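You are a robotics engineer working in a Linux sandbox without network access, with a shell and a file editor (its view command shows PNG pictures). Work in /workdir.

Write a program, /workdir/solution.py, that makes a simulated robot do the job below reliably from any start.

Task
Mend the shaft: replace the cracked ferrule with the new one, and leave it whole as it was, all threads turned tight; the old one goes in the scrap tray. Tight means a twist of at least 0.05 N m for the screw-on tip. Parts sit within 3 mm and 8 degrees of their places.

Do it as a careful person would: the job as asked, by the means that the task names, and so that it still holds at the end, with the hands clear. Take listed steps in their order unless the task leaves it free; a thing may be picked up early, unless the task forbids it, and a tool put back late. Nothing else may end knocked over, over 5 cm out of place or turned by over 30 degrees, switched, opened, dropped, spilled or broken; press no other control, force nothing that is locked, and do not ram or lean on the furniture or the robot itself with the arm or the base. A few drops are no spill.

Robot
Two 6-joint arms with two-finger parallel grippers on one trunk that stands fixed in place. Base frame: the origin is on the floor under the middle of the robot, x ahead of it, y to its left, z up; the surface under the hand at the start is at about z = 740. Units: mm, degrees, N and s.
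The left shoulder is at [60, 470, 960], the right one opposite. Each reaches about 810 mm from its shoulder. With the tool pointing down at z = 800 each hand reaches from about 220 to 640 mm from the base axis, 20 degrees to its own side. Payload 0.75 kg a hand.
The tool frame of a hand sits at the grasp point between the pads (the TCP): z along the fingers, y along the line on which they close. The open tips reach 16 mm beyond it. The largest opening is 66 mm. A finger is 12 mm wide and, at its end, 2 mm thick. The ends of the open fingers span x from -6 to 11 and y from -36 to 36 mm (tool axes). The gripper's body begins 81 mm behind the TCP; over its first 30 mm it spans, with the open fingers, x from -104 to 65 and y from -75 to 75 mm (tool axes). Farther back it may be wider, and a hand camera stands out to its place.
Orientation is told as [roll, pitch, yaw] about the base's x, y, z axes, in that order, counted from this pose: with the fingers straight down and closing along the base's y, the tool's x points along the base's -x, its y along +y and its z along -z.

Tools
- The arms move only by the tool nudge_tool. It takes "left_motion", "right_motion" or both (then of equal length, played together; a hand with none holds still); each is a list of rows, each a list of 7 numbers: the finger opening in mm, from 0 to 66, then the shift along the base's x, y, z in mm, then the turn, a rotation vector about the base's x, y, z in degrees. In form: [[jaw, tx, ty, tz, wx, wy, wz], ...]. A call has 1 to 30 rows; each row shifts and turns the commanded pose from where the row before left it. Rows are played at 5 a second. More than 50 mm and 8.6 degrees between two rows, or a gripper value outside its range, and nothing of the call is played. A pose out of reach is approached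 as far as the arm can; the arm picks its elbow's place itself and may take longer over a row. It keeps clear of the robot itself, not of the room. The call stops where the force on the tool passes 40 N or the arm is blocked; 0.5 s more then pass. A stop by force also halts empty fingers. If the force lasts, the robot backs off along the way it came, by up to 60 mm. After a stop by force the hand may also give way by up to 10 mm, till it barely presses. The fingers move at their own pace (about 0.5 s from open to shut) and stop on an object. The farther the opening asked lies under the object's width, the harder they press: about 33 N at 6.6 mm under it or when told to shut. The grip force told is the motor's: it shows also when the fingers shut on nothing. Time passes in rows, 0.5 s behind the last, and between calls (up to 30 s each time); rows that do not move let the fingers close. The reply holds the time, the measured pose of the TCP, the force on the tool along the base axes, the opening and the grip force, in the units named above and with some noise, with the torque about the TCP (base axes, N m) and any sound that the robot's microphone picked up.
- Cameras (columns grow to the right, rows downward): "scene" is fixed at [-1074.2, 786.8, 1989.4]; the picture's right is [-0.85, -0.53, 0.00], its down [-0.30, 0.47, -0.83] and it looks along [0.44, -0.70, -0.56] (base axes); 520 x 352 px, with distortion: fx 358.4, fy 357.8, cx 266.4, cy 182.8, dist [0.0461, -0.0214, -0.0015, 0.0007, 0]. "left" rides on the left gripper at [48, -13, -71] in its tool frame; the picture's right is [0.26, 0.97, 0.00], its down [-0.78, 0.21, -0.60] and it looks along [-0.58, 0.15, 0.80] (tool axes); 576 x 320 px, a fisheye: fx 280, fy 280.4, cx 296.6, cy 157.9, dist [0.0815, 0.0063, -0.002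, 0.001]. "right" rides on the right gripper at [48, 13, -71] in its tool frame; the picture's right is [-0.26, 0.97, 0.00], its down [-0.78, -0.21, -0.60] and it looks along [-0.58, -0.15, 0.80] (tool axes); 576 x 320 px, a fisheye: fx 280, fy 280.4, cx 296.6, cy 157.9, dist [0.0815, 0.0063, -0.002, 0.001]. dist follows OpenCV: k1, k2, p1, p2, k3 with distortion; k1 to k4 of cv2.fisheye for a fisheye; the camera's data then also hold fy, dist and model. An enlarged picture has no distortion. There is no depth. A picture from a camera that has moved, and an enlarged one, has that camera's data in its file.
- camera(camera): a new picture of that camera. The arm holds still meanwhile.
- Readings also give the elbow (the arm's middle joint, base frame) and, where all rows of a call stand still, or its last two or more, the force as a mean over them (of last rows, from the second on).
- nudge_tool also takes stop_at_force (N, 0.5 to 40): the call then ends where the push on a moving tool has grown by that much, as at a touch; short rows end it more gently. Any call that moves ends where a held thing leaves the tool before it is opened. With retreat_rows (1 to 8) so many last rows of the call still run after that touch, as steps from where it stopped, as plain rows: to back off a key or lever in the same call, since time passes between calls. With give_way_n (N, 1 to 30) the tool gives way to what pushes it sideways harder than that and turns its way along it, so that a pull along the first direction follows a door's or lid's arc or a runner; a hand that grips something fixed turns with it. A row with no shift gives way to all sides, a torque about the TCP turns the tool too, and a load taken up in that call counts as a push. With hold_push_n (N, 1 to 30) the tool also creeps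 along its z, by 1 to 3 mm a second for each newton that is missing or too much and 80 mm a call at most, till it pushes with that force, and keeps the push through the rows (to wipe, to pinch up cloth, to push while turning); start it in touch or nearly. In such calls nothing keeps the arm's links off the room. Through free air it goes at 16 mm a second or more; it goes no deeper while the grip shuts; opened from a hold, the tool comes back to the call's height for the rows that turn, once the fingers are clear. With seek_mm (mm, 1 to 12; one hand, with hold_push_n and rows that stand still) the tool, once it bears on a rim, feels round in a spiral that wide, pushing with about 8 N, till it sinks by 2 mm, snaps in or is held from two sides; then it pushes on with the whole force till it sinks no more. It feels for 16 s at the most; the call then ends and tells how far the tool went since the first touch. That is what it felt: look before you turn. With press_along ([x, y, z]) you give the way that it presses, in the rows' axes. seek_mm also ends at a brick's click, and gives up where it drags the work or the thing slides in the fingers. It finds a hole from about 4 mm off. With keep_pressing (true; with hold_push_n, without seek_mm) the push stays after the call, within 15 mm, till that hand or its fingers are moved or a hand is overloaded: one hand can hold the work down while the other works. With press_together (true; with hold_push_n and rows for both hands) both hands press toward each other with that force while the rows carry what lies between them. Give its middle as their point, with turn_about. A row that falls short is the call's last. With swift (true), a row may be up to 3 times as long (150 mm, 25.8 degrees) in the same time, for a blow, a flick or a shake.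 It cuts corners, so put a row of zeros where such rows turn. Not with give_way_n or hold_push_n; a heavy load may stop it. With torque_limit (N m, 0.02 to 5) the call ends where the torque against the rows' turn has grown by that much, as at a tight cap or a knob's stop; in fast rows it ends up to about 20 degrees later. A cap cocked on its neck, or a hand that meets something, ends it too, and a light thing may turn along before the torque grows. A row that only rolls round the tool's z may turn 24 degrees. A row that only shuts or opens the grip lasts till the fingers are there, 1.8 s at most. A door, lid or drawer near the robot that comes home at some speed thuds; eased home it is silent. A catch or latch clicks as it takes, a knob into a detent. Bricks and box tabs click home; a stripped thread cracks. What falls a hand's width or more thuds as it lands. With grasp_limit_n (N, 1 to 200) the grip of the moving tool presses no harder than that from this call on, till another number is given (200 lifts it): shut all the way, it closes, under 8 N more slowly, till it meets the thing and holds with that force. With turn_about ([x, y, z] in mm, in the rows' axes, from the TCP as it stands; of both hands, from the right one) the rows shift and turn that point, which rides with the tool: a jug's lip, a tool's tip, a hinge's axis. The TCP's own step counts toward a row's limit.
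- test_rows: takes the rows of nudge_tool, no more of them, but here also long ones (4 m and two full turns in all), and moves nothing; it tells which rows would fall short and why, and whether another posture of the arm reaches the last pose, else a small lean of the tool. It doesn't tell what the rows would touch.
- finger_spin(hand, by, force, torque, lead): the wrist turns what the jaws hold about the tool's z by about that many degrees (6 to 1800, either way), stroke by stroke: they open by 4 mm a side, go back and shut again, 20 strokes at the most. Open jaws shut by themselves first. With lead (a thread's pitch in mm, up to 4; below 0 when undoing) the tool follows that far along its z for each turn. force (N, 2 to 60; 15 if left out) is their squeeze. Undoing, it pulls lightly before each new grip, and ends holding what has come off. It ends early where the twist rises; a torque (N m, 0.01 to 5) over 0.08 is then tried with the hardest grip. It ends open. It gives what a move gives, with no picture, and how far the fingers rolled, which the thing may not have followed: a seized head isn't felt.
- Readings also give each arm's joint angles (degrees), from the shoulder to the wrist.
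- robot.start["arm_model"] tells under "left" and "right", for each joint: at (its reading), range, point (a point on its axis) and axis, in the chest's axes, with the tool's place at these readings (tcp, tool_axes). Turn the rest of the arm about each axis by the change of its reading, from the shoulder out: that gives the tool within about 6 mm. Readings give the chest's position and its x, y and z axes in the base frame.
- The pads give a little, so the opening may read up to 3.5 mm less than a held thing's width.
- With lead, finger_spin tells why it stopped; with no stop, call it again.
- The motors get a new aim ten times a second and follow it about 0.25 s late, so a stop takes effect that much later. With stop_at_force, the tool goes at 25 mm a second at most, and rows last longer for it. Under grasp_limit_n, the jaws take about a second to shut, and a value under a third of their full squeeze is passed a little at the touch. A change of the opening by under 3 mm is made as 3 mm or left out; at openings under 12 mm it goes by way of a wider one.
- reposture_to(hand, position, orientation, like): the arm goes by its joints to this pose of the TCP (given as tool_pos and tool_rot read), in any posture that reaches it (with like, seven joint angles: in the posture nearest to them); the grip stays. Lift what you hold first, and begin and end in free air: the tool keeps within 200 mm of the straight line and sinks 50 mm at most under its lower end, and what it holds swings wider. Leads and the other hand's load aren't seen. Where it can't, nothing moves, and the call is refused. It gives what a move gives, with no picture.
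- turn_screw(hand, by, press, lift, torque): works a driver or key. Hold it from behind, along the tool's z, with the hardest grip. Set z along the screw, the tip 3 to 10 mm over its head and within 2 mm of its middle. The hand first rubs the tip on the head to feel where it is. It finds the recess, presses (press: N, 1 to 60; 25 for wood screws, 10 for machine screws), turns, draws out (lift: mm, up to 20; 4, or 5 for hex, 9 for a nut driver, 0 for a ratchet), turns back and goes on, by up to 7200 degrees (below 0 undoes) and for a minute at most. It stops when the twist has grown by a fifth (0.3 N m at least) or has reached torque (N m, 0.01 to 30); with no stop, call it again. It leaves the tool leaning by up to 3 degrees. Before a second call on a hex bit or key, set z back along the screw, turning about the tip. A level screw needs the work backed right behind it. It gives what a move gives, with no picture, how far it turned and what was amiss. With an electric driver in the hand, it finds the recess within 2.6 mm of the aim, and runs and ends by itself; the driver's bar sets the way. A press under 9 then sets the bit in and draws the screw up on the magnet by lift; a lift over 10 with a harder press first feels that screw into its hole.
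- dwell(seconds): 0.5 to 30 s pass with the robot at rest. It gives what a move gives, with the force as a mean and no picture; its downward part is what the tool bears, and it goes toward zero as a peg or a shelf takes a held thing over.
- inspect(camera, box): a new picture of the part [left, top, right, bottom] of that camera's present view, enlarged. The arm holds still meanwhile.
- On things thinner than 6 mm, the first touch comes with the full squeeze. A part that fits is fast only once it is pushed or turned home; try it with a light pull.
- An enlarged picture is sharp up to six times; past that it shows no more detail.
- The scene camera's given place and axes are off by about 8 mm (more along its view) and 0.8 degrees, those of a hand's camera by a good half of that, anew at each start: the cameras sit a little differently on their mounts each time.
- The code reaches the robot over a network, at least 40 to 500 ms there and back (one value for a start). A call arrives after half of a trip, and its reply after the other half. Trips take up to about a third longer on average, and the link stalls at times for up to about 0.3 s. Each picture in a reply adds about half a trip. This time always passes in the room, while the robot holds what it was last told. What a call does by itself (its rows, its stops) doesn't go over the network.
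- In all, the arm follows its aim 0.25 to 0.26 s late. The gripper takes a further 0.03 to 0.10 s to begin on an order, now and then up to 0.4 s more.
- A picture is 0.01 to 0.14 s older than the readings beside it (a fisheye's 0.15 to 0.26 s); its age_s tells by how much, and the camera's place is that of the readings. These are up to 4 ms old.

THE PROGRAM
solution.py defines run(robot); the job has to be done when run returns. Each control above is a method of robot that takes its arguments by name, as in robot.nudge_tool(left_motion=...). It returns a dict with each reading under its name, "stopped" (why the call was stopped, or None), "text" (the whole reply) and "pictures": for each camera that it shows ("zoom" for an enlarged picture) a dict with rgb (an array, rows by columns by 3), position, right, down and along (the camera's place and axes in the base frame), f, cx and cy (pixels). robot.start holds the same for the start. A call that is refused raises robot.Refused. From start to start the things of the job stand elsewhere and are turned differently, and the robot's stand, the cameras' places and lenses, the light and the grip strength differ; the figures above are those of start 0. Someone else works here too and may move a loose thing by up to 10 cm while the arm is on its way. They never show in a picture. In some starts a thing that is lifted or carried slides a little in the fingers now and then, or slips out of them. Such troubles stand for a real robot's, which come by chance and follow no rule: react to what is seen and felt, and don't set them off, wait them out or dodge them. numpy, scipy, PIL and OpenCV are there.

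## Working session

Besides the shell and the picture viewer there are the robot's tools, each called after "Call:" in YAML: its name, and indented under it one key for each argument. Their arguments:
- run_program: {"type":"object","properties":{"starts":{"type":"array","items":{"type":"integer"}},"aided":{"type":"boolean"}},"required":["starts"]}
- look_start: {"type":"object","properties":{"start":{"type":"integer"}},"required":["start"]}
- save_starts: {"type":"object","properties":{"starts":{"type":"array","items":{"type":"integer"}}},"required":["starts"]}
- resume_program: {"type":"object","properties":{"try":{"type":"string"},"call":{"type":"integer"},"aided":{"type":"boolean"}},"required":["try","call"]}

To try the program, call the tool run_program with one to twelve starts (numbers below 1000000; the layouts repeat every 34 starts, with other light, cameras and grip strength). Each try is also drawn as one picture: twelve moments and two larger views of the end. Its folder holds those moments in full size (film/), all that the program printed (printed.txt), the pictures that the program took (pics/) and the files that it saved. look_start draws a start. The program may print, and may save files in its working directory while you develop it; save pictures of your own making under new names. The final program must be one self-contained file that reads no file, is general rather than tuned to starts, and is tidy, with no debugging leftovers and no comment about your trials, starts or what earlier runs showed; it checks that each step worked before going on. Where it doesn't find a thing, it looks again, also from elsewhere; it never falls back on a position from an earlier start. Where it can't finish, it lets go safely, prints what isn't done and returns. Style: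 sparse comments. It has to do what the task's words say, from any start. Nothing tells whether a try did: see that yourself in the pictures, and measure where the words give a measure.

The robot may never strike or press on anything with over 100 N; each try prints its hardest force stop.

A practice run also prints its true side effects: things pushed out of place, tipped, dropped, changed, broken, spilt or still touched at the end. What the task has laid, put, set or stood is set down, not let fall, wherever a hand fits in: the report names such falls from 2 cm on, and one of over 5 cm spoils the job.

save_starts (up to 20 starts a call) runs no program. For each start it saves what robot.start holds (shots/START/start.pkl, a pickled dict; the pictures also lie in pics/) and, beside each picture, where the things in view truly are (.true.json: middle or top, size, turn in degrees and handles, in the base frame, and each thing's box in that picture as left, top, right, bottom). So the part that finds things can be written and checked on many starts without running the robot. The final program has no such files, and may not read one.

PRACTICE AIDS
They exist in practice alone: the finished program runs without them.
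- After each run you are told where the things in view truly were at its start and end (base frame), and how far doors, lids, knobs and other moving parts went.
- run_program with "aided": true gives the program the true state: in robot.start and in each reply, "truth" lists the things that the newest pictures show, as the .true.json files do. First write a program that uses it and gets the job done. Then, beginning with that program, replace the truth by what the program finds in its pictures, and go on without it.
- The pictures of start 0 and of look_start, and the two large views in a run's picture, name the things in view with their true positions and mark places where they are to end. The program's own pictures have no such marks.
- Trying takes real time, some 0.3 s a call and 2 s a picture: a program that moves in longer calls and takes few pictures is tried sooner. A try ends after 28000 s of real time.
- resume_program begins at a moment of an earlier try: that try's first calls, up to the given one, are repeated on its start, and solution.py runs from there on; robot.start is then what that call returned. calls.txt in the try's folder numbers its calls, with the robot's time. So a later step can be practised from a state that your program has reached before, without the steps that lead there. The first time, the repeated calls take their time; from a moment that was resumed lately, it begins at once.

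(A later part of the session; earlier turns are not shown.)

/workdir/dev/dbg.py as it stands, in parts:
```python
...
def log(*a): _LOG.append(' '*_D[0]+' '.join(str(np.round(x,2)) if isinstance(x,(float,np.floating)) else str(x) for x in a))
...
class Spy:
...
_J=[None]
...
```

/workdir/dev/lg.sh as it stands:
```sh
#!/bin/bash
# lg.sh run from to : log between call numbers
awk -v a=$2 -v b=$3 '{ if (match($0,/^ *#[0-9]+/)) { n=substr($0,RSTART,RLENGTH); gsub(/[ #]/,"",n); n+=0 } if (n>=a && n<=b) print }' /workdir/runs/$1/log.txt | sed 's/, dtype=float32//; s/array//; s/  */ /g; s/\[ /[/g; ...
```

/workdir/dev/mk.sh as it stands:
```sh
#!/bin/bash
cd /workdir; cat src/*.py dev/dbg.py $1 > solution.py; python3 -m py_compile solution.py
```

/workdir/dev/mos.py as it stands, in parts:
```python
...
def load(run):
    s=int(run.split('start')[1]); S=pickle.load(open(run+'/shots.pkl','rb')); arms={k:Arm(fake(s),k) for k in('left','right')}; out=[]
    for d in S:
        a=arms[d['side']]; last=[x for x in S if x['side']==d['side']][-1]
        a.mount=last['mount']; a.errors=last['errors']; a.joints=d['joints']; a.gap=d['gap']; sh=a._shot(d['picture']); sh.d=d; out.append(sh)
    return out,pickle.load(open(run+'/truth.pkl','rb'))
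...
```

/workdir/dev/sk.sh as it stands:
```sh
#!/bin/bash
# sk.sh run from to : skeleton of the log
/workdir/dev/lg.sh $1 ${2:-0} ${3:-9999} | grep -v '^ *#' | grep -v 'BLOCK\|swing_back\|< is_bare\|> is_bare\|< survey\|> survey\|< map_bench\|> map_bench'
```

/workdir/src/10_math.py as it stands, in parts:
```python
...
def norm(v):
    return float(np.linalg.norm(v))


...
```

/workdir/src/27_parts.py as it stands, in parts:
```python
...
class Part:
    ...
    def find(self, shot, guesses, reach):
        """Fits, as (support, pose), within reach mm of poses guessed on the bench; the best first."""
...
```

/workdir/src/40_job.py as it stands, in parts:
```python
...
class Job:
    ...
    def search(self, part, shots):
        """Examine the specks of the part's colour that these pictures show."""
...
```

```bash
cd /workdir && dev/lg.sh 031_start18 124 136 | cut -c1-170; dev/sk.sh 031_start18 136 175 | cut -c1-150; echo ------; dev/lg.sh 031_start24 244 250 | cut -c1-170;  dev/sk.sh 031_start24 250 330 | cut -c1-150
```

```text
 #124 208s r [2.85 2.62 103.14] y45 l9.9 F [-2.2 -1.2 1.3] M [0.04, 0.0, 0.01] g 26.3 0.0 
 #125 209s r [3.1 2.62 102.87] y45 l9.9 F [-0.2 -0.21 1.18] M [-0.07, 0.08, -0.04] g 12.0 18.9 
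 > draw_off collar
 HOLD [3.79 0. 14.19] 9.93
 #126 211s r [2.75 2.18 111.18] y45 l9.5 F [0.8 1. -2.1] M [0.11, -0.04, -0.01] g 12.0 19.3 
 #127 213s r [2.95 2.64 122.38] y45 l9.5 F [0.5 0.4 -1.7] M [0.11, -0.04, 0.01] g 12.0 18.7 
 #128 215s r [2.83 1.81 152.21] y45 l9.1 F [0.2 0.7 -1.9] M [0.07, -0.06, -0.01] g 12.0 19.0 
 HELD #129 0.74 [3.98 0.11 13.8] 10.87 tilt 1.82 ERR [-0.28 -0.12 -0.24] tilt 1 yaw -90.0
 > put_away
 > is_bare [410. -166.5 740.] (-0.04, -0.03) 18
 #130 218s r [-21.51 -154.15 156.25] y41 l3.9 F [2.8 2.74 -0.01] M [-0.06, 0.04, 0.0] g 12.0 19.9 
 < is_bare True
 > set_down [409.77 -165.22 758.3] [410. -166.5 740.]
 #132 221s r [-15.18 -125.17 155.25] y105 l10.5 F [-2.64 -1.63 -0.32] M [0.02, -0.1, 0.01] g 12.0 18.8 
 #133 224s r [-13.39 -124.95 30.24] y105 l10.8 F [0.4 0.8 0.7] M [-0.04, 0.05, 0.07] g 0.0 11.6 stopped in row 10 (right hand): the held thing left the tool; the commande
 TROUBLE the collar slipped out of the fingers
> recover collar
 #134 225s r [-13.5 -124.96 30.05] y105 l10.8 F [-0.59 -0.31 0.25] M [0.05, -0.08, -0.02] g 23.0 0.1 
 #135 227s r [-14.5 -127. 151.16] y105 l10.4 F [-0.1 0.1 -2.] M [0.08, -0.11, -0.04] g 23.0 0.1 
 #136 228s r [-14.39 -126.89 151.36] y105 l10.4 F [-0.1 0.3 -0.1] M [0.01, 0.02, -0.02] g 23.0 0.0 
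 > check_shaft collar
 > check_shaft collar
 LIFT #139 collar None sup 0.28 col0 cr1 ERR [15.41 130.07 100.] tilt 0 yaw -17.0
 LIFT #142 collar None sup 0.23 col0 cr1 ERR [15.41 130.07 100.] tilt 0 yaw -17.0
> take_off collar
 > locate collar
 MAP tray (([347. , -85.5]), 'ERR [2.81 -1.24 -12.] tilt 0 yaw 7.0', 7) [565.58 2.93]
 > search collar ..
 > examine collar [407. -168. 748.]
 FIND #161 collar 0.68 [410.93 -166.69 742.] tilt 0.0 col1 cr0 ERR [2.37 0.28 -2.] tilt 0 yaw -17.0
 < examine True
 < search True
> take_off cracked ferrule
 > reach_on_shaft cracked ferrule 45.0 10.0
 LIFT #164 cracked ferrule 0.07 sup 0.82 col1 cr1 ERR [0. 0. 0.07] tilt 0 yaw -90.0
 > draw_off cracked ferrule
 HOLD [3.71 -0. 12.56] 10.02
 HELD #174 0.81 [3.75 0.01 12.66] 10.61 tilt 0.77 ERR [0.23 0.62 0.37] tilt 0 yaw -90.0
 > put_away
 > set_down [347.01 -84.15 767.13] [347. -85.5 744.]
------
 #245 425s l [47.48 94.62 15.54] y-75 l11.8 F [-0.48 -0.51 0.93] M [0.02, 0.05, -0.01] g 25.7 0.1 
 #246 426s l [47.22 95.04 5.01] y-75 l11.7 F [-1.9 0.7 1.] M [0.02, 0.03, -0.05] g 25.7 0.1 
 #247 428s l [47.94 93.61 4.83] y-75 l12.0 F [0.3 0.2 -0.1] M [0.0, 0.09, 0.0] g 25.7 0.0 
 #248 429s l [47.1 93.56 4.15] y-75 l12.1 F [0.11 -0.58 0.52] M [0.0, 0.0, -0.03] g 12.0 19.2 
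 HOLD [4.16 0. 15.24] 12.09
 #249 432s l [46.79 91.99 143.69] y-75 l12.3 F [-0.5 0.1 -1.2] M [-0.04, -0.03, 0.02] g 0.0 5.2 heard: thud | stopped in row 9 (left hand): the held thing left the tool; 
 TROUBLE the collar slipped out of the fingers
> recover collar
 #250 433s l [46.57 91.64 144.2] y-75 l12.4 F [-0.05 -0.03 0.18] M [0.05, 0.01, -0.03] g 23.0 0.1 
 > check_shaft collar
 LIFT #255 collar None sup 0.25 col0 cr1 ERR [-20.76 -168.58 100.] tilt 180 yaw 105.0
 LIFT #258 collar None sup 0.29 col0 cr1 ERR [-20.76 -168.58 100.] tilt 180 yaw 105.0
> fit collar
 > fetch collar [429.05 55.83 840.] ..
 > locate collar
 MAP tray (([386., -96.]), 'ERR [0.11 1.31 -12.] tilt 0 yaw -64.0', -60) [587.43 55.77]
 > search collar ..
 > examine collar [449. 228. 748.]
 FIND #277 collar 0.8 [453.43 223.49 741.94] tilt 0.0 col1 cr0 ERR [3.62 -0.91 -2.06] tilt 180 yaw 105.0
 < examine True
 < search True
 > pick collar [454.05 223.14 757.98]
 > see_loose collar
 FIND #280 collar 0.72 [452.44 223.66 744.35] tilt 0.0 col1 cr0 ERR [2.63 -0.75 0.35] tilt 180 yaw 105.0
 > see_loose collar
 FIND #282 collar 0.67 [452.67 223.91 744.78] tilt 0.0 col1 cr0 ERR [2.86 -0.5 0.78] tilt 180 yaw 105.0
 HOLD [2.33 0. 15.69] 11.57
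 HELD #290 0.66 [3.48 0.06 15.02] 13.06 tilt 2.15 ERR [2.4 -1.23 0.99] tilt 179 yaw 105.0
 > put_on collar
 HELD #293 0.73 [3.57 -0.01 14.9] 13.48 tilt 0.67 ERR [-0.68 -0.33 0.93] tilt 179 yaw 90.0
 > lower [429.05 55.84 873.32] 1.5 5.5
 > lower [429.05 55.84 859.32] 1.5 2
 < lower 0.05
 > check_shaft collar
 LIFT #315 collar -0.41 sup 0.9 col1 cr0 ERR [0. 0. -0.41] tilt 180 yaw 90.0
 < check_shaft -0.41
> fit tip
 > fetch tip [429.05 55.83 848.] ..
 > locate tip
 > examine tip [324.63 89.71 746.04]
 FIND #317 tip 0.88 [324.88 88.79 745.15] tilt 0.0 col1 cr0 ERR [1.66 1.62 -0.85] tilt 0 yaw -2.0
 < examine True
 > pick tip [325.28 88.1 758.15]
 > see_loose tip
 FIND #320 tip 0.85 [324.87 88.73 745.13] tilt 0.0 col1 cr0 ERR [1.64 1.56 -0.87] tilt 0 yaw -2.0
 > see_loose tip
 FIND #322 tip 0.8 [325.03 88.52 744.81] tilt 0.0 col1 cr0 ERR [1.81 1.34 -1.19] tilt 0 yaw -2.0
 HOLD [0.83 -0. 12.36] 0.05
 HELD #328 0.76 [0.71 0.04 11.84] 0.72 tilt 1.14 ERR [0.79 1.11 -0.55] tilt 0 yaw -2.0
 > put_on tip
 HELD #331 0.82 [0.67 0.03 11.84] 0.88 tilt 0.3 ERR [-0.21 -0.64 0.15] tilt 1 yaw 130.0
```

```bash
cd /workdir && cat > dev/slides.py <<'E'
import sys,re,glob,numpy as np
for d in sys.argv[1:]:
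    try: L=open(d+'/log.txt').read().split('\n')
    except: continue
    last=None; out=[]; name=''
    for l in L:
        m=re.search(r'> (pick|draw_off) ([a-z ]+)',l)
        if m: name=m.group(2).strip()
        m=re.search(r'(HOLD|HELD #\d+ [\d.]+) \[([^\]]+)\] (-?[\d.]+)',l)
        if m:
            v=np.array(list(map(float,m.group(2).split()))+[float(m.group(3))])
            if m.group(1)!='HOLD' and last is not None:
                dv=v-last[0]
                if np.linalg.norm(dv[:3])>(2.2 if last[1] else 1.0) or abs(dv[3])>4: out.append('%s %s%s %s'%(name,m.group(1)[5:],'*'*last[1],np.round(dv,1)))
            last=(v,m.group(1)=='HOLD')
        if 'slipped' in l: out.append('SLIP '+name)
    if out: print(d[5:],'; '.join(out))
E
python3 dev/slides.py runs/02[4-9]_* runs/03*; ls runs/031_start24/pics | sed -n '1,400p' | tr '\n' ' ' | cut -c1-1500
```

```text
026_start25 collar #246 0.66 [0.5 0.  0.9 4.9]
026_start6 SLIP collar
028_start33 tip #154 0.63 [-0.8 -0.3  1.3 -0.7]; tip #326 0.65 [ 1.2  0.2 -1.7  1.4]
028_start6 SLIP tip
030_start1 tip #103 0.9* [ 2.5 -0.  -1.7  1.4]
030_start2 tip #98 0.83* [ 1.8  0.1 -2.6  1. ]
030_start3 tip #190 0.64* [ 2.6 -0.1 -1.5  1.9]
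031_start16 tip #298 0.78 [ 0.6 -0.   4.4  1.2]
031_start18 SLIP collar
031_start20 tip #285 0.92 [0.  0.  1.2 0.4]
031_start21 cracked ferrule #296 0.6 [-1.9  0.5  2.7 -1.5]
031_start23 cracked ferrule #156 0.68 [-0.8 -0.2  1.1  0.1]
031_start24 SLIP collar
031_start8 cracked ferrule #157 0.78 [ 0.4  0.2  1.1 -0.7]
000_left.json 000_left.png 000_right.json 000_right.png 000_scene.json 000_scene.png 003_left.json 003_left.png 007_right.json 007_right.png 011_zoom.json 011_zoom.png 012_left.json 012_left.png 013_zoom.json 013_zoom.png 016_zoom.json 016_zoom.png 019_zoom.json 019_zoom.png 021_left.json 021_left.png 024_left.json 024_left.png 026_left.json 026_left.png 029_left.json 029_left.png 031_left.json 031_left.png 034_left.json 034_left.png 036_left.json 036_left.png 039_left.json 039_left.png 042_zoom.json 042_zoom.png 046_zoom.json 046_zoom.png 048_zoom.json 048_zoom.png 056_zoom.json 056_zoom.png 064_zoom.json 064_zoom.png 072_zoom.json 072_zoom.png 078_zoom.json 078_zoom.png 086_zoom.json 086_zoom.png 093_zoom.json 093_zoom.png 101_zoom.json 101_zoom.png 112_zoom.json 112_zoom.png 123_zoom.json 123_zoom.png 132_zoom.json 132_zoom.png 136_zoom.json 136_zoom.png 138_left.json 138_left.png 142_zoom.json 142_zoom.png 155_zoom.json 155_zoom.png 157_zoom.json 157_zoom.png 164_zoom.json 164_zoom.png 167_left.json 167_left.png 170_zoom.json 170_zoom.png 185_zoom.json 185_zoom.png 187_zoom.json 187_zoom.png 198_zoom.json 198_zoom.png 200_left.json 200_left.png 203_zoom.json 203_zoom.png 218_left.json 218_left.png 220_left.json 220_left.png 222_left.json 222_left.png 224_left.json 224_left.png 226_left.json 226_left.png 229_left.json 229_left.png 231_left.json 231_left.png 233_zoom.json 233_zoom.png 235_zoom.json 235_zoom.png 239_zoom.json 239_zoom.png 241_zoom.json 241_zoom.png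 247_zoom.
```

```bash
cd /workdir && cat > dev/exp9.py <<'E'

# ---- drop tests: the fingers open in mid-carry now and then
_rng=np.random.default_rng(); _DROPS={}
_ga=Spy.__getattr__
def _getattr(s,k):
    g=_ga(s,k)
    if k!='nudge_tool': return g
    def h(**kw):
        j=_J[0]; a=j.arm; key=a.side+'_motion'; rows=kw.get(key)
        if rows and a.load and len(rows)>=6 and rows[0][0]==0:
            step=(a.load.name,j.new.mounted)
            z=a.height+np.cumsum([r[3] for r in rows]); n=int(_rng.integers(2,len(rows)-2))
            if z[n]>50 and _DROPS.get(step,0)<1 and _rng.random()<(0.3 if a.load.half<8 else 0.15):
                _DROPS[step]=_DROPS.get(step,0)+1
                g(**{key:rows[:n]+[[17.0]+r[1:] for r in rows[n:n+2]]})
                r=g(**{key:[[0.0]*7]*2}); r['stopped']='the held thing left the tool'
                log('DROP',a.load.name)
                return r
        return g(**kw)
    return h
Spy.__getattr__=_getattr
E
dev/mk.sh dev/exp9.py; python3 - <<'E'
import cv2,numpy as np
import glob,re
fs=sorted(glob.glob('/workdir/runs/031_start24/v*find.jpg')); print(fs)
E
```

```text
['/workdir/runs/031_start24/v033_find.jpg', '/workdir/runs/031_start24/v196_find.jpg', '/workdir/runs/031_start24/v198_find.jpg', '/workdir/runs/031_start24/v201_find.jpg', '/workdir/runs/031_start24/v203_find.jpg', '/workdir/runs/031_start24/v239_find.jpg', '/workdir/runs/031_start24/v242_find.jpg', '/workdir/runs/031_start24/v244_find.jpg', '/workdir/runs/031_start24/v277_find.jpg', '/workdir/runs/031_start24/v280_find.jpg', '/workdir/runs/031_start24/v282_find.jpg', '/workdir/runs/031_start24/v317_find.jpg', '/workdir/runs/031_start24/v320_find.jpg', '/workdir/runs/031_start24/v322_find.jpg', '/workdir/runs/031_start24/v461_find.jpg']
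```

Call:
run_program:
  starts: [22,25,27,28,29,30,31,32]
  aided: true

```text
start 22: the program ran to its end; ended at 954 s after 586 calls; force stops 0; side effects: none; picture: runs/032_start22/film.png
truly, at the start (base frame, mm): new ferrule middle [415.0, 148.0, 750.0], turned -94.0 degrees; brass collar middle [428.0, 55.0, 844.0], turned -90.0 degrees; screw-on tip middle [428.0, 55.0, 854.0], turned -90.0 degrees; cracked ferrule middle [428.0, 55.0, 830.0], turned -90.0 degrees; scrap top [442.0, -118.0, 744.0], turned -82.0 degrees; scrap tray middle [442.0, -118.0, 752.0], turned -82.0 degrees; tip parts board middle [304.0, 76.0, 747.0], turned -105.0 degrees; green tip tin middle [388.0, 450.0, 749.0], turned -90.0 degrees; ferrule leaflet middle [689.0, 53.0, 873.0], turned -83.0 degrees; card box right side middle [401.0, 552.0, 741.0], turned to 0.0 degrees (shut 90.0, open 0.0); card box right front ear middle [311.0, 552.0, 741.0], turned to -0.0 degrees (shut 90.0, open 0.0)
truly, at the end (base frame, mm): new ferrule middle [428.0, 55.0, 830.0], turned -107.0 degrees; brass collar middle [429.0, 55.0, 844.0], turned -76.0 degrees; screw-on tip middle [428.0, 55.0, 854.0], turned -178.0 degrees; cracked ferrule middle [445.0, -119.0, 754.0], turned -151.0 degrees; scrap top [442.0, -118.0, 744.0], turned -82.0 degrees; green tip tin middle [388.0, 450.0, 749.0], turned -90.0 degrees; card box right front ear middle [311.0, 552.0, 741.0], turned to -0.0 degrees (shut 90.0, open 0.0); card box right side middle [401.0, 552.0, 741.0], turned to 0.0 degrees (shut 90.0, open 0.0); card box inner wall middle [264.0, 660.0, 741.0], turned to 0.0 degrees (shut 90.0, open 0.0); card box wall top middle [288.0, 660.0, 741.0], turned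 to -0.0 degrees (shut 90.0, open 0.0); card box front wall middle [313.0, 660.0, 741.0], turned to -0.0 degrees (shut 90.0, open 0.0); card box right back ear middle [489.0, 552.0, 741.0], turned to 0.0 degrees (shut 90.0, open 0.0); card box middle [401.0, 660.0, 741.0], turned -90.0 degrees
truly, parts that move: card box right side turns from 90 (shut) to 0 (open) degrees: 0 at the start, 0 to 0 on the way, 0 at the end; card box right front ear turns from 90 (shut) to 0 (open) degrees: -0 at the start, -0 to -0 on the way, -0 at the end; card box right back ear turns from 90 (shut) to 0 (open) degrees: 0 at the start, 0 to 0 on the way, 0 at the end; card box right lid wing turns from 90 (shut) to 0 (open) degrees: 0 at the start, 0 to 0 on the way, 0 at the end; card box back wall turns from 90 (shut) to 0 (open) degrees: -0 at the start, -0 to -0 on the way, -0 at the end; card box lid turns from 90 (shut) to 0 (open) degrees: -0 at the start, -0 to -0 on the way, -0 at the end; card box inner wall turns from 90 (shut) to 0 (open) degrees: 0 at the start, 0 to 0 on the way, 0 at the end; card box wall top turns from 90 (shut) to 0 (open) degrees: -0 at the start, -0 to -0 on the way, -0 at the end
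#104 trouble: the tip slipped out of the fingers
#144 trouble: the collar slipped out of the fingers
#196 trouble: the cracked ferrule slipped out of the fingers
#292 trouble: the collar slipped out of the fingers
#374 trouble: the tip slipped out of the fingers
#458 trouble: the tip slipped out of the fingers
The shaft is mended and the cracked ferrule is in the scrap tray.
calls 586 sim 953.4 cpu 37

start 25: the program ran to its end; ended at 1172 s after 696 calls; force stops 0; side effects: none; picture: runs/032_start25/film.png
truly, at the start (base frame, mm): new ferrule middle [471.0, -124.0, 750.0], turned -74.0 degrees; brass collar middle [428.0, -145.0, 844.0], turned -90.0 degrees; screw-on tip middle [428.0, -145.0, 854.0], turned -90.0 degrees; cracked ferrule middle [428.0, -145.0, 830.0], turned -90.0 degrees; scrap top [323.0, -208.0, 744.0], turned -102.0 degrees; tip parts board middle [399.0, 28.0, 747.0], turned -112.0 degrees; scrap tray middle [323.0, -208.0, 752.0], turned -102.0 degrees; green tip tin middle [388.0, 250.0, 749.0], turned -90.0 degrees; ferrule leaflet middle [604.0, -155.0, 873.0], turned -90.0 degrees; card box right front ear middle [311.0, 352.0, 741.0], turned to -0.0 degrees (shut 90.0, open 0.0)
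truly, at the end (base frame, mm): new ferrule middle [428.0, -145.0, 830.0], turned 152.0 degrees; brass collar middle [428.0, -145.0, 844.0], turned -76.0 degrees; screw-on tip middle [428.0, -145.0, 854.0], turned -77.0 degrees; cracked ferrule middle [326.0, -212.0, 754.0], turned 44.0 degrees; scrap top [323.0, -208.0, 744.0], turned -102.0 degrees; card box inner wall middle [264.0, 460.0, 741.0], turned to 0.0 degrees (shut 90.0, open 0.0); card box wall top middle [288.0, 460.0, 741.0], turned to -0.0 degrees (shut 90.0, open 0.0); card box front wall middle [313.0, 460.0, 741.0], turned to -0.0 degrees (shut 90.0, open 0.0); card box right front ear middle [311.0, 352.0, 741.0], turned to -0.0 degrees (shut 90.0, open 0.0); card box middle [401.0, 460.0, 741.0], turned -90.0 degrees; card box right side middle [401.0, 352.0, 741.0], turned to 0.0 degrees (shut 90.0, open 0.0); card box left front ear middle [311.0, 568.0, 741.0], turned to -0.0 degrees (shut 90.0, open 0.0); green tip tin middle [388.0, 250.0, 749.0], turned -90.0 degrees; card box left side middle [401.0, 568.0, 741.0], turned to 0.0 degrees (shut 90.0, open 0.0); scrap tray middle [323.0, -208.0, 752.0], turned -102.0 degrees; card box back wall middle [490.0, 460.0, 741.0], turned to -0.0 degrees (shut 90.0, open 0.0)
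truly, parts that move: card box right front ear turns from 90 (shut) to 0 (open) degrees: -0 at the start, -0 to -0 on the way, -0 at the end; card box right side turns from 90 (shut) to 0 (open) degrees: 0 at the start, 0 to 0 on the way, 0 at the end; card box right back ear turns from 90 (shut) to 0 (open) degrees: 0 at the start, 0 to 0 on the way, 0 at the end; card box front wall turns from 90 (shut) to 0 (open) degrees: -0 at the start, -0 to -0 on the way, -0 at the end; card box wall top turns from 90 (shut) to 0 (open) degrees: -0 at the start, -0 to -0 on the way, -0 at the end; card box inner wall turns from 90 (shut) to 0 (open) degrees: 0 at the start, 0 to 0 on the way, 0 at the end; card box left front ear turns from 90 (shut) to 0 (open) degrees: -0 at the start, -0 to -0 on the way, -0 at the end; card box left side turns from 90 (shut) to 0 (open) degrees: 0 at the start, 0 to 0 on the way, 0 at the end
#135 trouble: the collar slipped out of the fingers
#254 trouble: the collar slipped out of the fingers
#331 trouble: the tip slipped out of the fingers
The shaft is mended and the cracked ferrule is in the scrap tray.
calls 696 sim 1171.8 cpu 49

start 27: the program ran to its end; ended at 1274 s after 709 calls; force stops 0; side effects: none; picture: runs/032_start27/film.png
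truly, at the start (base frame, mm): new ferrule middle [333.0, 34.0, 750.0], turned 7.0 degrees; cracked ferrule middle [478.0, 105.0, 830.0], turned -90.0 degrees; scrap top [473.0, -62.0, 744.0], turned -95.0 degrees; scrap tray middle [473.0, -62.0, 752.0], turned -95.0 degrees; tip parts board middle [450.0, 289.0, 747.0], turned -51.0 degrees; ferrule leaflet middle [686.0, 132.0, 873.0], turned -95.0 degrees; green tip tin middle [438.0, 500.0, 749.0], turned -90.0 degrees
truly, at the end (base frame, mm): new ferrule middle [333.0, 34.0, 750.0], turned 7.0 degrees; brass collar middle [478.0, 105.0, 844.0], turned -90.0 degrees; cracked ferrule middle [478.0, 105.0, 830.0], turned -90.0 degrees; scrap top [473.0, -62.0, 744.0], turned -95.0 degrees; green tip tin middle [438.0, 500.0, 749.0], turned -90.0 degrees; card box right front ear middle [361.0, 602.0, 741.0], turned to -0.0 degrees (shut 90.0, open 0.0); tip parts board middle [450.0, 289.0, 747.0], turned -51.0 degrees; card box right side middle [452.0, 602.0, 741.0], turned to 0.0 degrees (shut 90.0, open 0.0); card box inner wall middle [314.0, 710.0, 741.0], turned to 0.0 degrees (shut 90.0, open 0.0); card box wall top middle [338.0, 710.0, 741.0], turned to -0.0 degrees (shut 90.0, open 0.0); card box front wall middle [363.0, 710.0, 741.0], turned to -0.0 degrees (shut 90.0, open 0.0); card box right back ear middle [539.0, 602.0, 741.0], turned to 0.0 degrees (shut 90.0, open 0.0)
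truly, parts that move: card box right side turns from 90 (shut) to 0 (open) degrees: 0 at the start, 0 to 0 on the way, 0 at the end; card box right front ear turns from 90 (shut) to 0 (open) degrees: -0 at the start, -0 to -0 on the way, -0 at the end; card box right back ear turns from 90 (shut) to 0 (open) degrees: 0 at the start, 0 to 0 on the way, 0 at the end; card box right lid wing turns from 90 (shut) to 0 (open) degrees: 0 at the start, 0 to 0 on the way, 0 at the end; card box front wall turns from 90 (shut) to 0 (open) degrees: -0 at the start, -0 to -0 on the way, -0 at the end; card box wall top turns from 90 (shut) to 0 (open) degrees: -0 at the start, -0 to -0 on the way, -0 at the end; card box back wall turns from 90 (shut) to 0 (open) degrees: -0 at the start, -0 to -0 on the way, -0 at the end; card box inner wall turns from 90 (shut) to 0 (open) degrees: 0 at the start, 0 to 0 on the way, 0 at the end
#100 trouble: the tip slipped out of the fingers
#227 trouble: the tip was not found
#348 trouble: the tip was not found
#467 trouble: the tip was not found
#587 trouble: the tip was not found
#707 trouble: the tip was not found
Stopped: the tip was not found. Not done: unscrew the tip, take off the collar, take off the cracked ferrule, put it in the scrap tray, fit the new ferrule, fit the collar, screw the tip on tight, check the scrap tray.
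calls 709 sim 1274.4 cpu 82

start 28: the program ran to its end; ended at 819 s after 471 calls; force stops 0; side effects: none; picture: runs/032_start28/film.png
truly, at the start (base frame, mm): new ferrule middle [516.0, 213.0, 750.0], turned -177.0 degrees; brass collar middle [428.0, 55.0, 844.0], turned -90.0 degrees; screw-on tip middle [428.0, 55.0, 854.0], turned -90.0 degrees; cracked ferrule middle [428.0, 55.0, 830.0], turned -90.0 degrees; scrap top [469.0, -88.0, 744.0], turned -88.0 degrees; tip parts board middle [339.0, 232.0, 747.0], turned -90.0 degrees; scrap tray middle [469.0, -88.0, 752.0], turned -88.0 degrees; green tip tin middle [388.0, 450.0, 749.0], turned -90.0 degrees; ferrule leaflet middle [699.0, 81.0, 873.0], turned -83.0 degrees
truly, at the end (base frame, mm): new ferrule middle [428.0, 55.0, 830.0], turned 164.0 degrees; brass collar middle [428.0, 54.0, 844.0], turned -153.0 degrees; screw-on tip middle [428.0, 55.0, 854.0], turned 92.0 degrees; cracked ferrule middle [474.0, -94.0, 754.0], turned -62.0 degrees; scrap top [470.0, -88.0, 744.0], turned -88.0 degrees; green tip tin middle [388.0, 450.0, 749.0], turned -90.0 degrees; card box right front ear middle [311.0, 552.0, 741.0], turned to -0.0 degrees (shut 90.0, open 0.0); card box right side middle [402.0, 552.0, 741.0], turned to 0.0 degrees (shut 90.0, open 0.0); tip parts board middle [339.0, 232.0, 747.0], turned -90.0 degrees; card box right back ear middle [489.0, 552.0, 741.0], turned to 0.0 degrees (shut 90.0, open 0.0); card box front wall middle [313.0, 660.0, 741.0], turned to -0.0 degrees (shut 90.0, open 0.0); card box wall top middle [288.0, 660.0, 741.0], turned to -0.0 degrees (shut 90.0, open 0.0); card box inner wall middle [264.0, 660.0, 741.0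], turned to 0.0 degrees (shut 90.0, open 0.0); card box middle [402.0, 660.0, 741.0], turned -90.0 degrees; card box back wall middle [490.0, 660.0, 741.0], turned to -0.0 degrees (shut 90.0, open 0.0); card box right lid wing middle [575.0, 562.0, 741.0], turned to 0.0 degrees (shut 90.0, open 0.0)
truly, parts that move: card box right side turns from 90 (shut) to 0 (open) degrees: 0 at the start, 0 to 0 on the way, 0 at the end; card box right back ear turns from 90 (shut) to 0 (open) degrees: 0 at the start, 0 to 0 on the way, 0 at the end; card box right front ear turns from 90 (shut) to 0 (open) degrees: -0 at the start, -0 to -0 on the way, -0 at the end; card box right lid wing turns from 90 (shut) to 0 (open) degrees: 0 at the start, 0 to 0 on the way, 0 at the end; card box back wall turns from 90 (shut) to 0 (open) degrees: -0 at the start, -0 to -0 on the way, -0 at the end; card box front wall turns from 90 (shut) to 0 (open) degrees: -0 at the start, -0 to -0 on the way, -0 at the end; card box wall top turns from 90 (shut) to 0 (open) degrees: -0 at the start, -0 to -0 on the way, -0 at the end; card box inner wall turns from 90 (shut) to 0 (open) degrees: 0 at the start, 0 to 0 on the way, 0 at the end
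#126 trouble: the collar slipped out of the fingers
#167 trouble: the left arm stopped: the held thing left the tool
#254 trouble: the collar slipped out of the fingers
The shaft is mended and the cracked ferrule is in the scrap tray.
calls 471 sim 818.6 cpu 24

start 29: the program ran to its end; ended at 806 s after 495 calls; force stops 0; side effects: none; picture: runs/032_start29/film.png
truly, at the start (base frame, mm): new ferrule middle [488.0, -33.0, 750.0], turned -68.0 degrees; brass collar middle [428.0, 55.0, 844.0], turned -90.0 degrees; screw-on tip middle [428.0, 55.0, 854.0], turned -90.0 degrees; cracked ferrule middle [428.0, 55.0, 830.0], turned -90.0 degrees; scrap top [316.0, -68.0, 744.0], turned -114.0 degrees; tip parts board middle [348.0, 152.0, 747.0], turned -124.0 degrees; scrap tray middle [316.0, -68.0, 752.0], turned -114.0 degrees; ferrule leaflet middle [706.0, 95.0, 873.0], turned -89.0 degrees; green tip tin middle [388.0, 450.0, 749.0], turned -90.0 degrees
truly, at the end (base frame, mm): new ferrule middle [428.0, 55.0, 830.0], turned -72.0 degrees; brass collar middle [428.0, 54.0, 844.0], turned -86.0 degrees; screw-on tip middle [428.0, 55.0, 854.0], turned 113.0 degrees; cracked ferrule middle [320.0, -71.0, 754.0], turned -74.0 degrees; scrap top [316.0, -68.0, 744.0], turned -114.0 degrees; card box right front ear middle [311.0, 552.0, 741.0], turned to -0.0 degrees (shut 90.0, open 0.0); card box right side middle [402.0, 552.0, 741.0], turned to 0.0 degrees (shut 90.0, open 0.0); card box wall top middle [288.0, 660.0, 741.0], turned to -0.0 degrees (shut 90.0, open 0.0); card box front wall middle [313.0, 660.0, 741.0], turned to -0.0 degrees (shut 90.0, open 0.0); card box inner wall middle [264.0, 660.0, 741.0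], turned to 0.0 degrees (shut 90.0, open 0.0); card box middle [402.0, 660.0, 741.0], turned -90.0 degrees; tip parts board middle [348.0, 152.0, 747.0], turned -124.0 degrees; card box back wall middle [490.0, 660.0, 741.0], turned to -0.0 degrees (shut 90.0, open 0.0); card box right lid wing middle [575.0, 562.0, 741.0], turned to 0.0 degrees (shut 90.0, open 0.0)
truly, parts that move: card box right back ear turns from 90 (shut) to 0 (open) degrees: 0 at the start, 0 to 0 on the way, 0 at the end; card box right side turns from 90 (shut) to 0 (open) degrees: 0 at the start, 0 to 0 on the way, 0 at the end; card box right lid wing turns from 90 (shut) to 0 (open) degrees: 0 at the start, 0 to 0 on the way, 0 at the end; card box right front ear turns from 90 (shut) to 0 (open) degrees: -0 at the start, -0 to -0 on the way, -0 at the end; card box wall top turns from 90 (shut) to 0 (open) degrees: -0 at the start, -0 to -0 on the way, -0 at the end; card box front wall turns from 90 (shut) to 0 (open) degrees: -0 at the start, -0 to -0 on the way, -0 at the end; card box inner wall turns from 90 (shut) to 0 (open) degrees: 0 at the start, 0 to 0 on the way, 0 at the end; card box back wall turns from 90 (shut) to 0 (open) degrees: -0 at the start, -0 to -0 on the way, -0 at the end
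#133 trouble: the collar slipped out of the fingers
#234 trouble: the new ferrule slipped out of the fingers
#260 trouble: the collar slipped out of the fingers
#334 trouble: the tip slipped out of the fingers
The shaft is mended and the cracked ferrule is in the scrap tray.
calls 495 sim 805.7 cpu 30

start 30: the program ran to its end; ended at 869 s after 506 calls; force stops 0; side effects: none; picture: runs/032_start30/film.png
truly, at the start (base frame, mm): new ferrule middle [320.0, 65.0, 747.0], turned -97.0 degrees; scrap top [360.0, -119.0, 744.0], turned 27.0 degrees; tip parts board middle [423.0, 134.0, 747.0], turned -101.0 degrees; scrap tray middle [360.0, -119.0, 752.0], turned 27.0 degrees; green tip tin middle [388.0, 350.0, 749.0], turned -90.0 degrees; card box right front ear middle [311.0, 452.0, 741.0], turned to -0.0 degrees (shut 90.0, open 0.0); ferrule leaflet middle [698.0, -35.0, 873.0], turned -104.0 degrees; card box right side middle [401.0, 452.0, 741.0], turned to 0.0 degrees (shut 90.0, open 0.0)
truly, at the end (base frame, mm): new ferrule middle [428.0, -45.0, 830.0], turned 11.0 degrees; brass collar middle [428.0, -45.0, 844.0], turned -106.0 degrees; screw-on tip middle [428.0, -45.0, 854.0], turned 118.0 degrees; cracked ferrule middle [360.0, -119.0, 754.0], turned -15.0 degrees; scrap top [360.0, -119.0, 744.0], turned 27.0 degrees; green tip tin middle [388.0, 350.0, 749.0], turned -90.0 degrees; card box right side middle [401.0, 452.0, 741.0], turned to 0.0 degrees (shut 90.0, open 0.0); card box front wall middle [313.0, 560.0, 741.0], turned to -0.0 degrees (shut 90.0, open 0.0); card box middle [402.0, 560.0, 741.0], turned -90.0 degrees; card box right back ear middle [489.0, 452.0, 741.0], turned to 0.0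 degrees (shut 90.0, open 0.0); card box back wall middle [490.0, 560.0, 741.0], turned to -0.0 degrees (shut 90.0, open 0.0); scrap tray middle [360.0, -119.0, 752.0], turned 27.0 degrees; card box right lid wing middle [575.0, 462.0, 741.0], turned to 0.0 degrees (shut 90.0, open 0.0)
truly, parts that move: card box right front ear turns from 90 (shut) to 0 (open) degrees: -0 at the start, -0 to -0 on the way, -0 at the end; card box right side turns from 90 (shut) to 0 (open) degrees: 0 at the start, 0 to 0 on the way, 0 at the end; card box right back ear turns from 90 (shut) to 0 (open) degrees: 0 at the start, 0 to 0 on the way, 0 at the end; card box wall top turns from 90 (shut) to 0 (open) degrees: -0 at the start, -0 to -0 on the way, -0 at the end; card box inner wall turns from 90 (shut) to 0 (open) degrees: 0 at the start, 0 to 0 on the way, 0 at the end; card box front wall turns from 90 (shut) to 0 (open) degrees: -0 at the start, -0 to -0 on the way, -0 at the end; card box left front ear turns from 90 (shut) to 0 (open) degrees: -0 at the start, -0 to -0 on the way, -0 at the end; card box back wall turns from 90 (shut) to 0 (open) degrees: -0 at the start, -0 to -0 on the way, -0 at the end
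#105 trouble: the tip slipped out of the fingers
#253 trouble: the new ferrule slipped out of the fingers
The shaft is mended and the cracked ferrule is in the scrap tray.
calls 506 sim 868.6 cpu 31

start 31: the program ran to its end; ended at 1052 s after 611 calls; force stops 0; side effects: none; picture: runs/032_start31/film.png
truly, at the start (base frame, mm): new ferrule middle [475.0, -5.0, 750.0], turned -95.0 degrees; scrap top [353.0, 11.0, 744.0], turned -77.0 degrees; tip parts board middle [416.0, 242.0, 747.0], turned -64.0 degrees; scrap tray middle [353.0, 11.0, 752.0], turned -77.0 degrees; ferrule leaflet middle [662.0, 95.0, 873.0], turned -91.0 degrees; green tip tin middle [438.0, 500.0, 749.0], turned -90.0 degrees
truly, at the end (base frame, mm): new ferrule middle [478.0, 105.0, 830.0], turned -126.0 degrees; brass collar middle [478.0, 105.0, 844.0], turned -107.0 degrees; screw-on tip middle [478.0, 105.0, 854.0], turned -146.0 degrees; cracked ferrule middle [356.0, 9.0, 754.0], turned -27.0 degrees; scrap top [353.0, 11.0, 744.0], turned -77.0 degrees; green tip tin middle [438.0, 500.0, 749.0], turned -90.0 degrees; card box right front ear middle [361.0, 602.0, 741.0], turned to -0.0 degrees (shut 90.0, open 0.0); tip parts board middle [416.0, 242.0, 747.0], turned -64.0 degrees; card box right side middle [452.0, 602.0, 741.0], turned to 0.0 degrees (shut 90.0, open 0.0); card box inner wall middle [314.0, 710.0, 741.0], turned to 0.0 degrees (shut 90.0, open 0.0); card box front wall middle [363.0, 710.0, 741.0], turned to -0.0 degrees (shut 90.0, open 0.0); card box right back ear middle [539.0, 602.0, 741.0], turned to 0.0 degrees (shut 90.0, open 0.0)
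truly, parts that move: card box right front ear turns from 90 (shut) to 0 (open) degrees: -0 at the start, -0 to -0 on the way, -0 at the end; card box right side turns from 90 (shut) to 0 (open) degrees: 0 at the start, 0 to 0 on the way, 0 at the end; card box right back ear turns from 90 (shut) to 0 (open) degrees: 0 at the start, 0 to 0 on the way, 0 at the end; card box inner wall turns from 90 (shut) to 0 (open) degrees: 0 at the start, 0 to 0 on the way, 0 at the end; card box wall top turns from 90 (shut) to 0 (open) degrees: -0 at the start, -0 to -0 on the way, -0 at the end; card box front wall turns from 90 (shut) to 0 (open) degrees: -0 at the start, -0 to -0 on the way, -0 at the end
#145 trouble: the collar slipped out of the fingers
#184 trouble: the cracked ferrule slipped out of the fingers
#324 trouble: the tip slipped out of the fingers
#390 trouble: the fingers missed the tip
#423 trouble: the tip is no longer where it was
The shaft is mended and the cracked ferrule is in the scrap tray.
calls 611 sim 1051.5 cpu 35

start 32: the program ran to its end; ended at 1239 s after 749 calls; force stops 0; side effects: none; picture: runs/032_start32/film.png
truly, at the start (base frame, mm): new ferrule middle [365.0, 84.0, 759.0], turned -58.0 degrees; brass collar middle [428.0, -45.0, 844.0], turned -90.0 degrees; screw-on tip middle [428.0, -45.0, 854.0], turned -90.0 degrees; cracked ferrule middle [428.0, -45.0, 830.0], turned -90.0 degrees; scrap top [311.0, -143.0, 744.0], turned 90.0 degrees; scrap tray middle [311.0, -143.0, 752.0], turned 90.0 degrees; tip parts board middle [381.0, 135.0, 747.0], turned -94.0 degrees; green tip tin middle [388.0, 350.0, 749.0], turned -90.0 degrees; ferrule leaflet middle [621.0, 22.0, 873.0], turned -88.0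 degrees; card box right front ear middle [311.0, 452.0, 741.0], turned to -0.0 degrees (shut 90.0, open 0.0); card box right side middle [401.0, 452.0, 741.0], turned to 0.0 degrees (shut 90.0, open 0.0)
truly, at the end (base frame, mm): new ferrule middle [428.0, -45.0, 830.0], turned -100.0 degrees; brass collar middle [428.0, -45.0, 844.0], turned -76.0 degrees; screw-on tip middle [428.0, -45.0, 854.0], turned 87.0 degrees; cracked ferrule middle [311.0, -145.0, 754.0], turned -118.0 degrees; scrap top [312.0, -143.0, 744.0], turned 90.0 degrees; green tip tin middle [388.0, 350.0, 749.0], turned -90.0 degrees; card box right side middle [401.0, 452.0, 741.0], turned to 0.0 degrees (shut 90.0, open 0.0); card box front wall middle [313.0, 560.0, 741.0], turned to -0.0 degrees (shut 90.0, open 0.0); card box inner wall middle [264.0, 560.0, 741.0], turned to 0.0 degrees (shut 90.0, open 0.0); card box middle [401.0, 560.0, 741.0], turned -90.0 degrees; card box back wall middle [490.0, 560.0, 741.0], turned to -0.0 degrees (shut 90.0, open 0.0); card box left side middle [401.0, 668.0, 741.0], turned to 0.0 degrees (shut 90.0, open 0.0); scrap tray middle [312.0, -143.0, 752.0], turned 90.0 degrees; card box right lid wing middle [575.0, 462.0, 741.0], turned to 0.0 degrees (shut 90.0, open 0.0); card box lid middle [573.0, 560.0, 741.0], turned to -0.0 degrees (shut 90.0, open 0.0); tip parts board middle [381.0, 135.0, 747.0], turned -94.0 degrees
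truly, parts that move: card box right front ear turns from 90 (shut) to 0 (open) degrees: -0 at the start, -0 to -0 on the way, -0 at the end; card box right side turns from 90 (shut) to 0 (open) degrees: 0 at the start, 0 to 0 on the way, 0 at the end; card box right back ear turns from 90 (shut) to 0 (open) degrees: 0 at the start, 0 to 0 on the way, 0 at the end; card box wall top turns from 90 (shut) to 0 (open) degrees: -0 at the start, -0 to -0 on the way, -0 at the end; card box inner wall turns from 90 (shut) to 0 (open) degrees: 0 at the start, 0 to 0 on the way, 0 at the end; card box front wall turns from 90 (shut) to 0 (open) degrees: -0 at the start, -0 to -0 on the way, -0 at the end; card box left front ear turns from 90 (shut) to 0 (open) degrees: -0 at the start, -0 to -0 on the way, -0 at the end; card box back wall turns from 90 (shut) to 0 (open) degrees: -0 at the start, -0 to -0 on the way, -0 at the end
#166 trouble: the right arm stopped: the held thing left the tool
#322 trouble: the new ferrule is no longer where it was
#398 trouble: the new ferrule slipped out of the fingers
The shaft is mended and the cracked ferrule is in the scrap tray.
calls 749 sim 1238.8 cpu 57
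```

```bash
cd /workdir; dev/lg.sh 032_start27 92 101 | cut -c1-170; dev/sk.sh 032_start27 101 228 | cut -c1-150 | grep -v "< examine False" | head -50
```

```text
 #92 160s l [0.9 0.21 120.18] y78 l-0.1 F [4.8 -4.1 -0.6] M [0.04, 0.06, 0.0] g 12.1 17.8 
 #93 161s l [0.89 0.32 120.2] y78 l-0.1 F [-0.4 0.7 0.4] M [-0.02, 0.01, 0.02] g 12.1 18.1 
 #94 163s l [0.78 0.14 120.4] y78 l-0.1 F [0. -0.3 -0.3] M [-0.04, -0.03, 0.0] g 12.1 18.2 
 BLOCK #95 0.83 [0.44 -0.65 0.3 0.49 -0.52 0.37]
 LIFT #95 tip 7.6 sup 0.93 col1 cr1 ERR [0. 0. -0.4] tilt 2 yaw 134.0
 < comes_free True
 > draw_off tip
 HOLD [0.7 0. 14.83] -0.15
 #96 165s l [0.15 0.89 125.93] y78 l-0.1 F [0.1 1. -1.2] M [-0.04, -0.04, 0.02] g 12.1 17.2 
 #97 166s l [-0.24 1.18 152.53] y78 l0.1 F [0. -0.2 -1.6] M [-0.05, -0.06, 0.02] g 12.1 18.8 
 HELD #98 0.98 [0.9 0.08 14.42] -1.31 tilt 1.4 ERR [-0.5 0.32 -0.89] tilt 2 yaw 134.0
 > put_away
 > is_bare [371. 106.5 740.] (-0.04, -0.03) 18
 DROP tip
 #100 170s l [-32.93 11.28 154.1] y44 l-0.2 F [2.8 -2.25 -0.26] M [-0.02, 0.06, 0.0] g 0.0 3.4 heard: thud
 TROUBLE the tip slipped out of the fingers
> recover tip
 #101 171s l [-32.04 10.37 154.] y44 l-0.1 F [3.6 -2.78 -0.19] M [0.06, 0.04, -0.01] g 23.1 0.0 
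 > check_shaft tip
 LIFT #105 tip None sup 0.16 col0 cr1 ERR [397.1 -25.51 802.] tilt 90 yaw 25.0
 LIFT #108 tip None sup 0.16 col0 cr1 ERR [397.06 -24.51 802.] tilt 90 yaw 26.0
> take_off tip
 > locate tip
 MAP tray (([485. , -73.5]), 'ERR [3.76 -3.09 -12.] tilt 0 yaw -95.0', -90) [593.03 135.75]
 > search tip ..
 > examine tip [339.5 18. 750.]
 FIND #126 tip 0.64 [338.34 19.64 754.44] tilt 0.0 col0 cr0 ERR [254.84 -101.53 702.44] tilt 90 yaw 26.0
 > examine tip [446. 369. 750.]
 FIND #128 tip 0.25 [447.56 366.69 750.06] tilt 90.0 col0 cr0 ERR [364.07 245.52 698.06] tilt 90 yaw 26.0
 > examine tip [536. 271.5 750.]
 FIND #130 tip 0.31 [535.5 273.5 750.82] tilt 90.0 col0 cr0 ERR [452.01 152.33 698.82] tilt 90 yaw 26.0
 > examine tip [353. 285. 750.]
 FIND #132 tip 0.44 [363.07 286.06 739.84] tilt 90.0 col0 cr0 ERR [279.57 164.89 687.84] tilt 90 yaw 26.0
 > examine tip [443. 184.5 750.]
 FIND #134 tip 0.37 [437.36 208.54 746.97] tilt 90.0 col0 cr0 ERR [353.86 87.37 694.97] tilt 90 yaw 26.0
 > examine tip [269. -151.5 750.]
 FIND #136 tip 0.4 [263.89 -154.52 749.56] tilt 90.0 col0 cr0 ERR [180.4 -275.69 697.56] tilt 90 yaw 26.0
 > examine tip [515. 63. 750.]
 FIND #138 tip 0.43 [498.63 54.46 747.3] tilt 90.0 col0 cr0 ERR [415.14 -66.71 695.3] tilt 90 yaw 26.0
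 > examine tip [441.5 499.5 750.]
 FIND #140 tip 0.24 [425.86 504.02 745.46] tilt 90.0 col0 cr0 ERR [342.37 382.85 693.46] tilt 90 yaw 26.0
 < search False
 MAP tray (([485. , -73.5]), 'ERR [3.76 -3.09 -12.] tilt 0 yaw -95.0', -90) [592.79 135.51]
 > search tip ..
 > examine tip [339.5 16.5 750.]
 FIND #172 tip 0.61 [338.12 20.36 754.06] tilt 0.0 col0 cr0 ERR [254.62 -100.81 702.06] tilt 90 yaw 26.0
 > examine tip [446. 369. 750.]
 FIND #174 tip 0.27 [446.28 368.13 749.85] tilt 90.0 col0 cr0 ERR [362.79 246.96 697.85] tilt 90 yaw 26.0
 > examine tip [533. 270. 750.]
 FIND #176 tip 0.29 [531.74 269.73 750.17] tilt 90.0 col0 cr0 ERR [448.24 148.56 698.17] tilt 90 yaw 26.0
 > examine tip [441.5 186. 750.]
 FIND #178 tip 0.38 [444.1 192.71 749.03] tilt 90.0 col0 cr0 ERR [360.6 71.54 697.03] tilt 90 yaw 26.0
 > examine tip [354.5 285. 750.]
 FIND #180 tip 0.4 [362.8 286.35 740.36] tilt 90.0 col0 cr0 ERR [279.3 165.18 688.36] tilt 90 yaw 26.0
 > examine tip [269. -150. 750.]
 FIND #182 tip 0.41 [264.06 -154.31 750.01] tilt 90.0 col0 cr0 ERR [180.56 -275.48 698.01] tilt 90 yaw 26.0
 > examine tip [440. 499.5 750.]
 FIND #185 tip 0.25 [425.85 504.03 745.7] tilt 90.0 col0 cr0 ERR [342.35 382.86 693.7] tilt 90 yaw 26.0
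 > examine tip [515. 63. 750.]
 FIND #187 tip 0.38 [506.94 65.17 742.66] tilt 90.0 col0 cr0 ERR [423.44 -56. 690.66] tilt 90 yaw 26.0
 < search False
 > learn
 MOUNT True [51.84 15.56 -72.43 -25.79 -33.51 100.94]
 MAP tray (([483.5, -72.]), 'ERR [2.26 -1.59 -12.] tilt 0 yaw -95.0', -90) [590.74 134.68]
 > search tip ..
 > examine tip [338. 22.5 750.]
 FIND #221 tip 0.61 [337.58 19.78 754.81] tilt 180.0 col0 cr0 ERR [254.09 -101.39 702.81] tilt 90 yaw 26.0 stale
 > examine tip [440. 178.5 750.]
```

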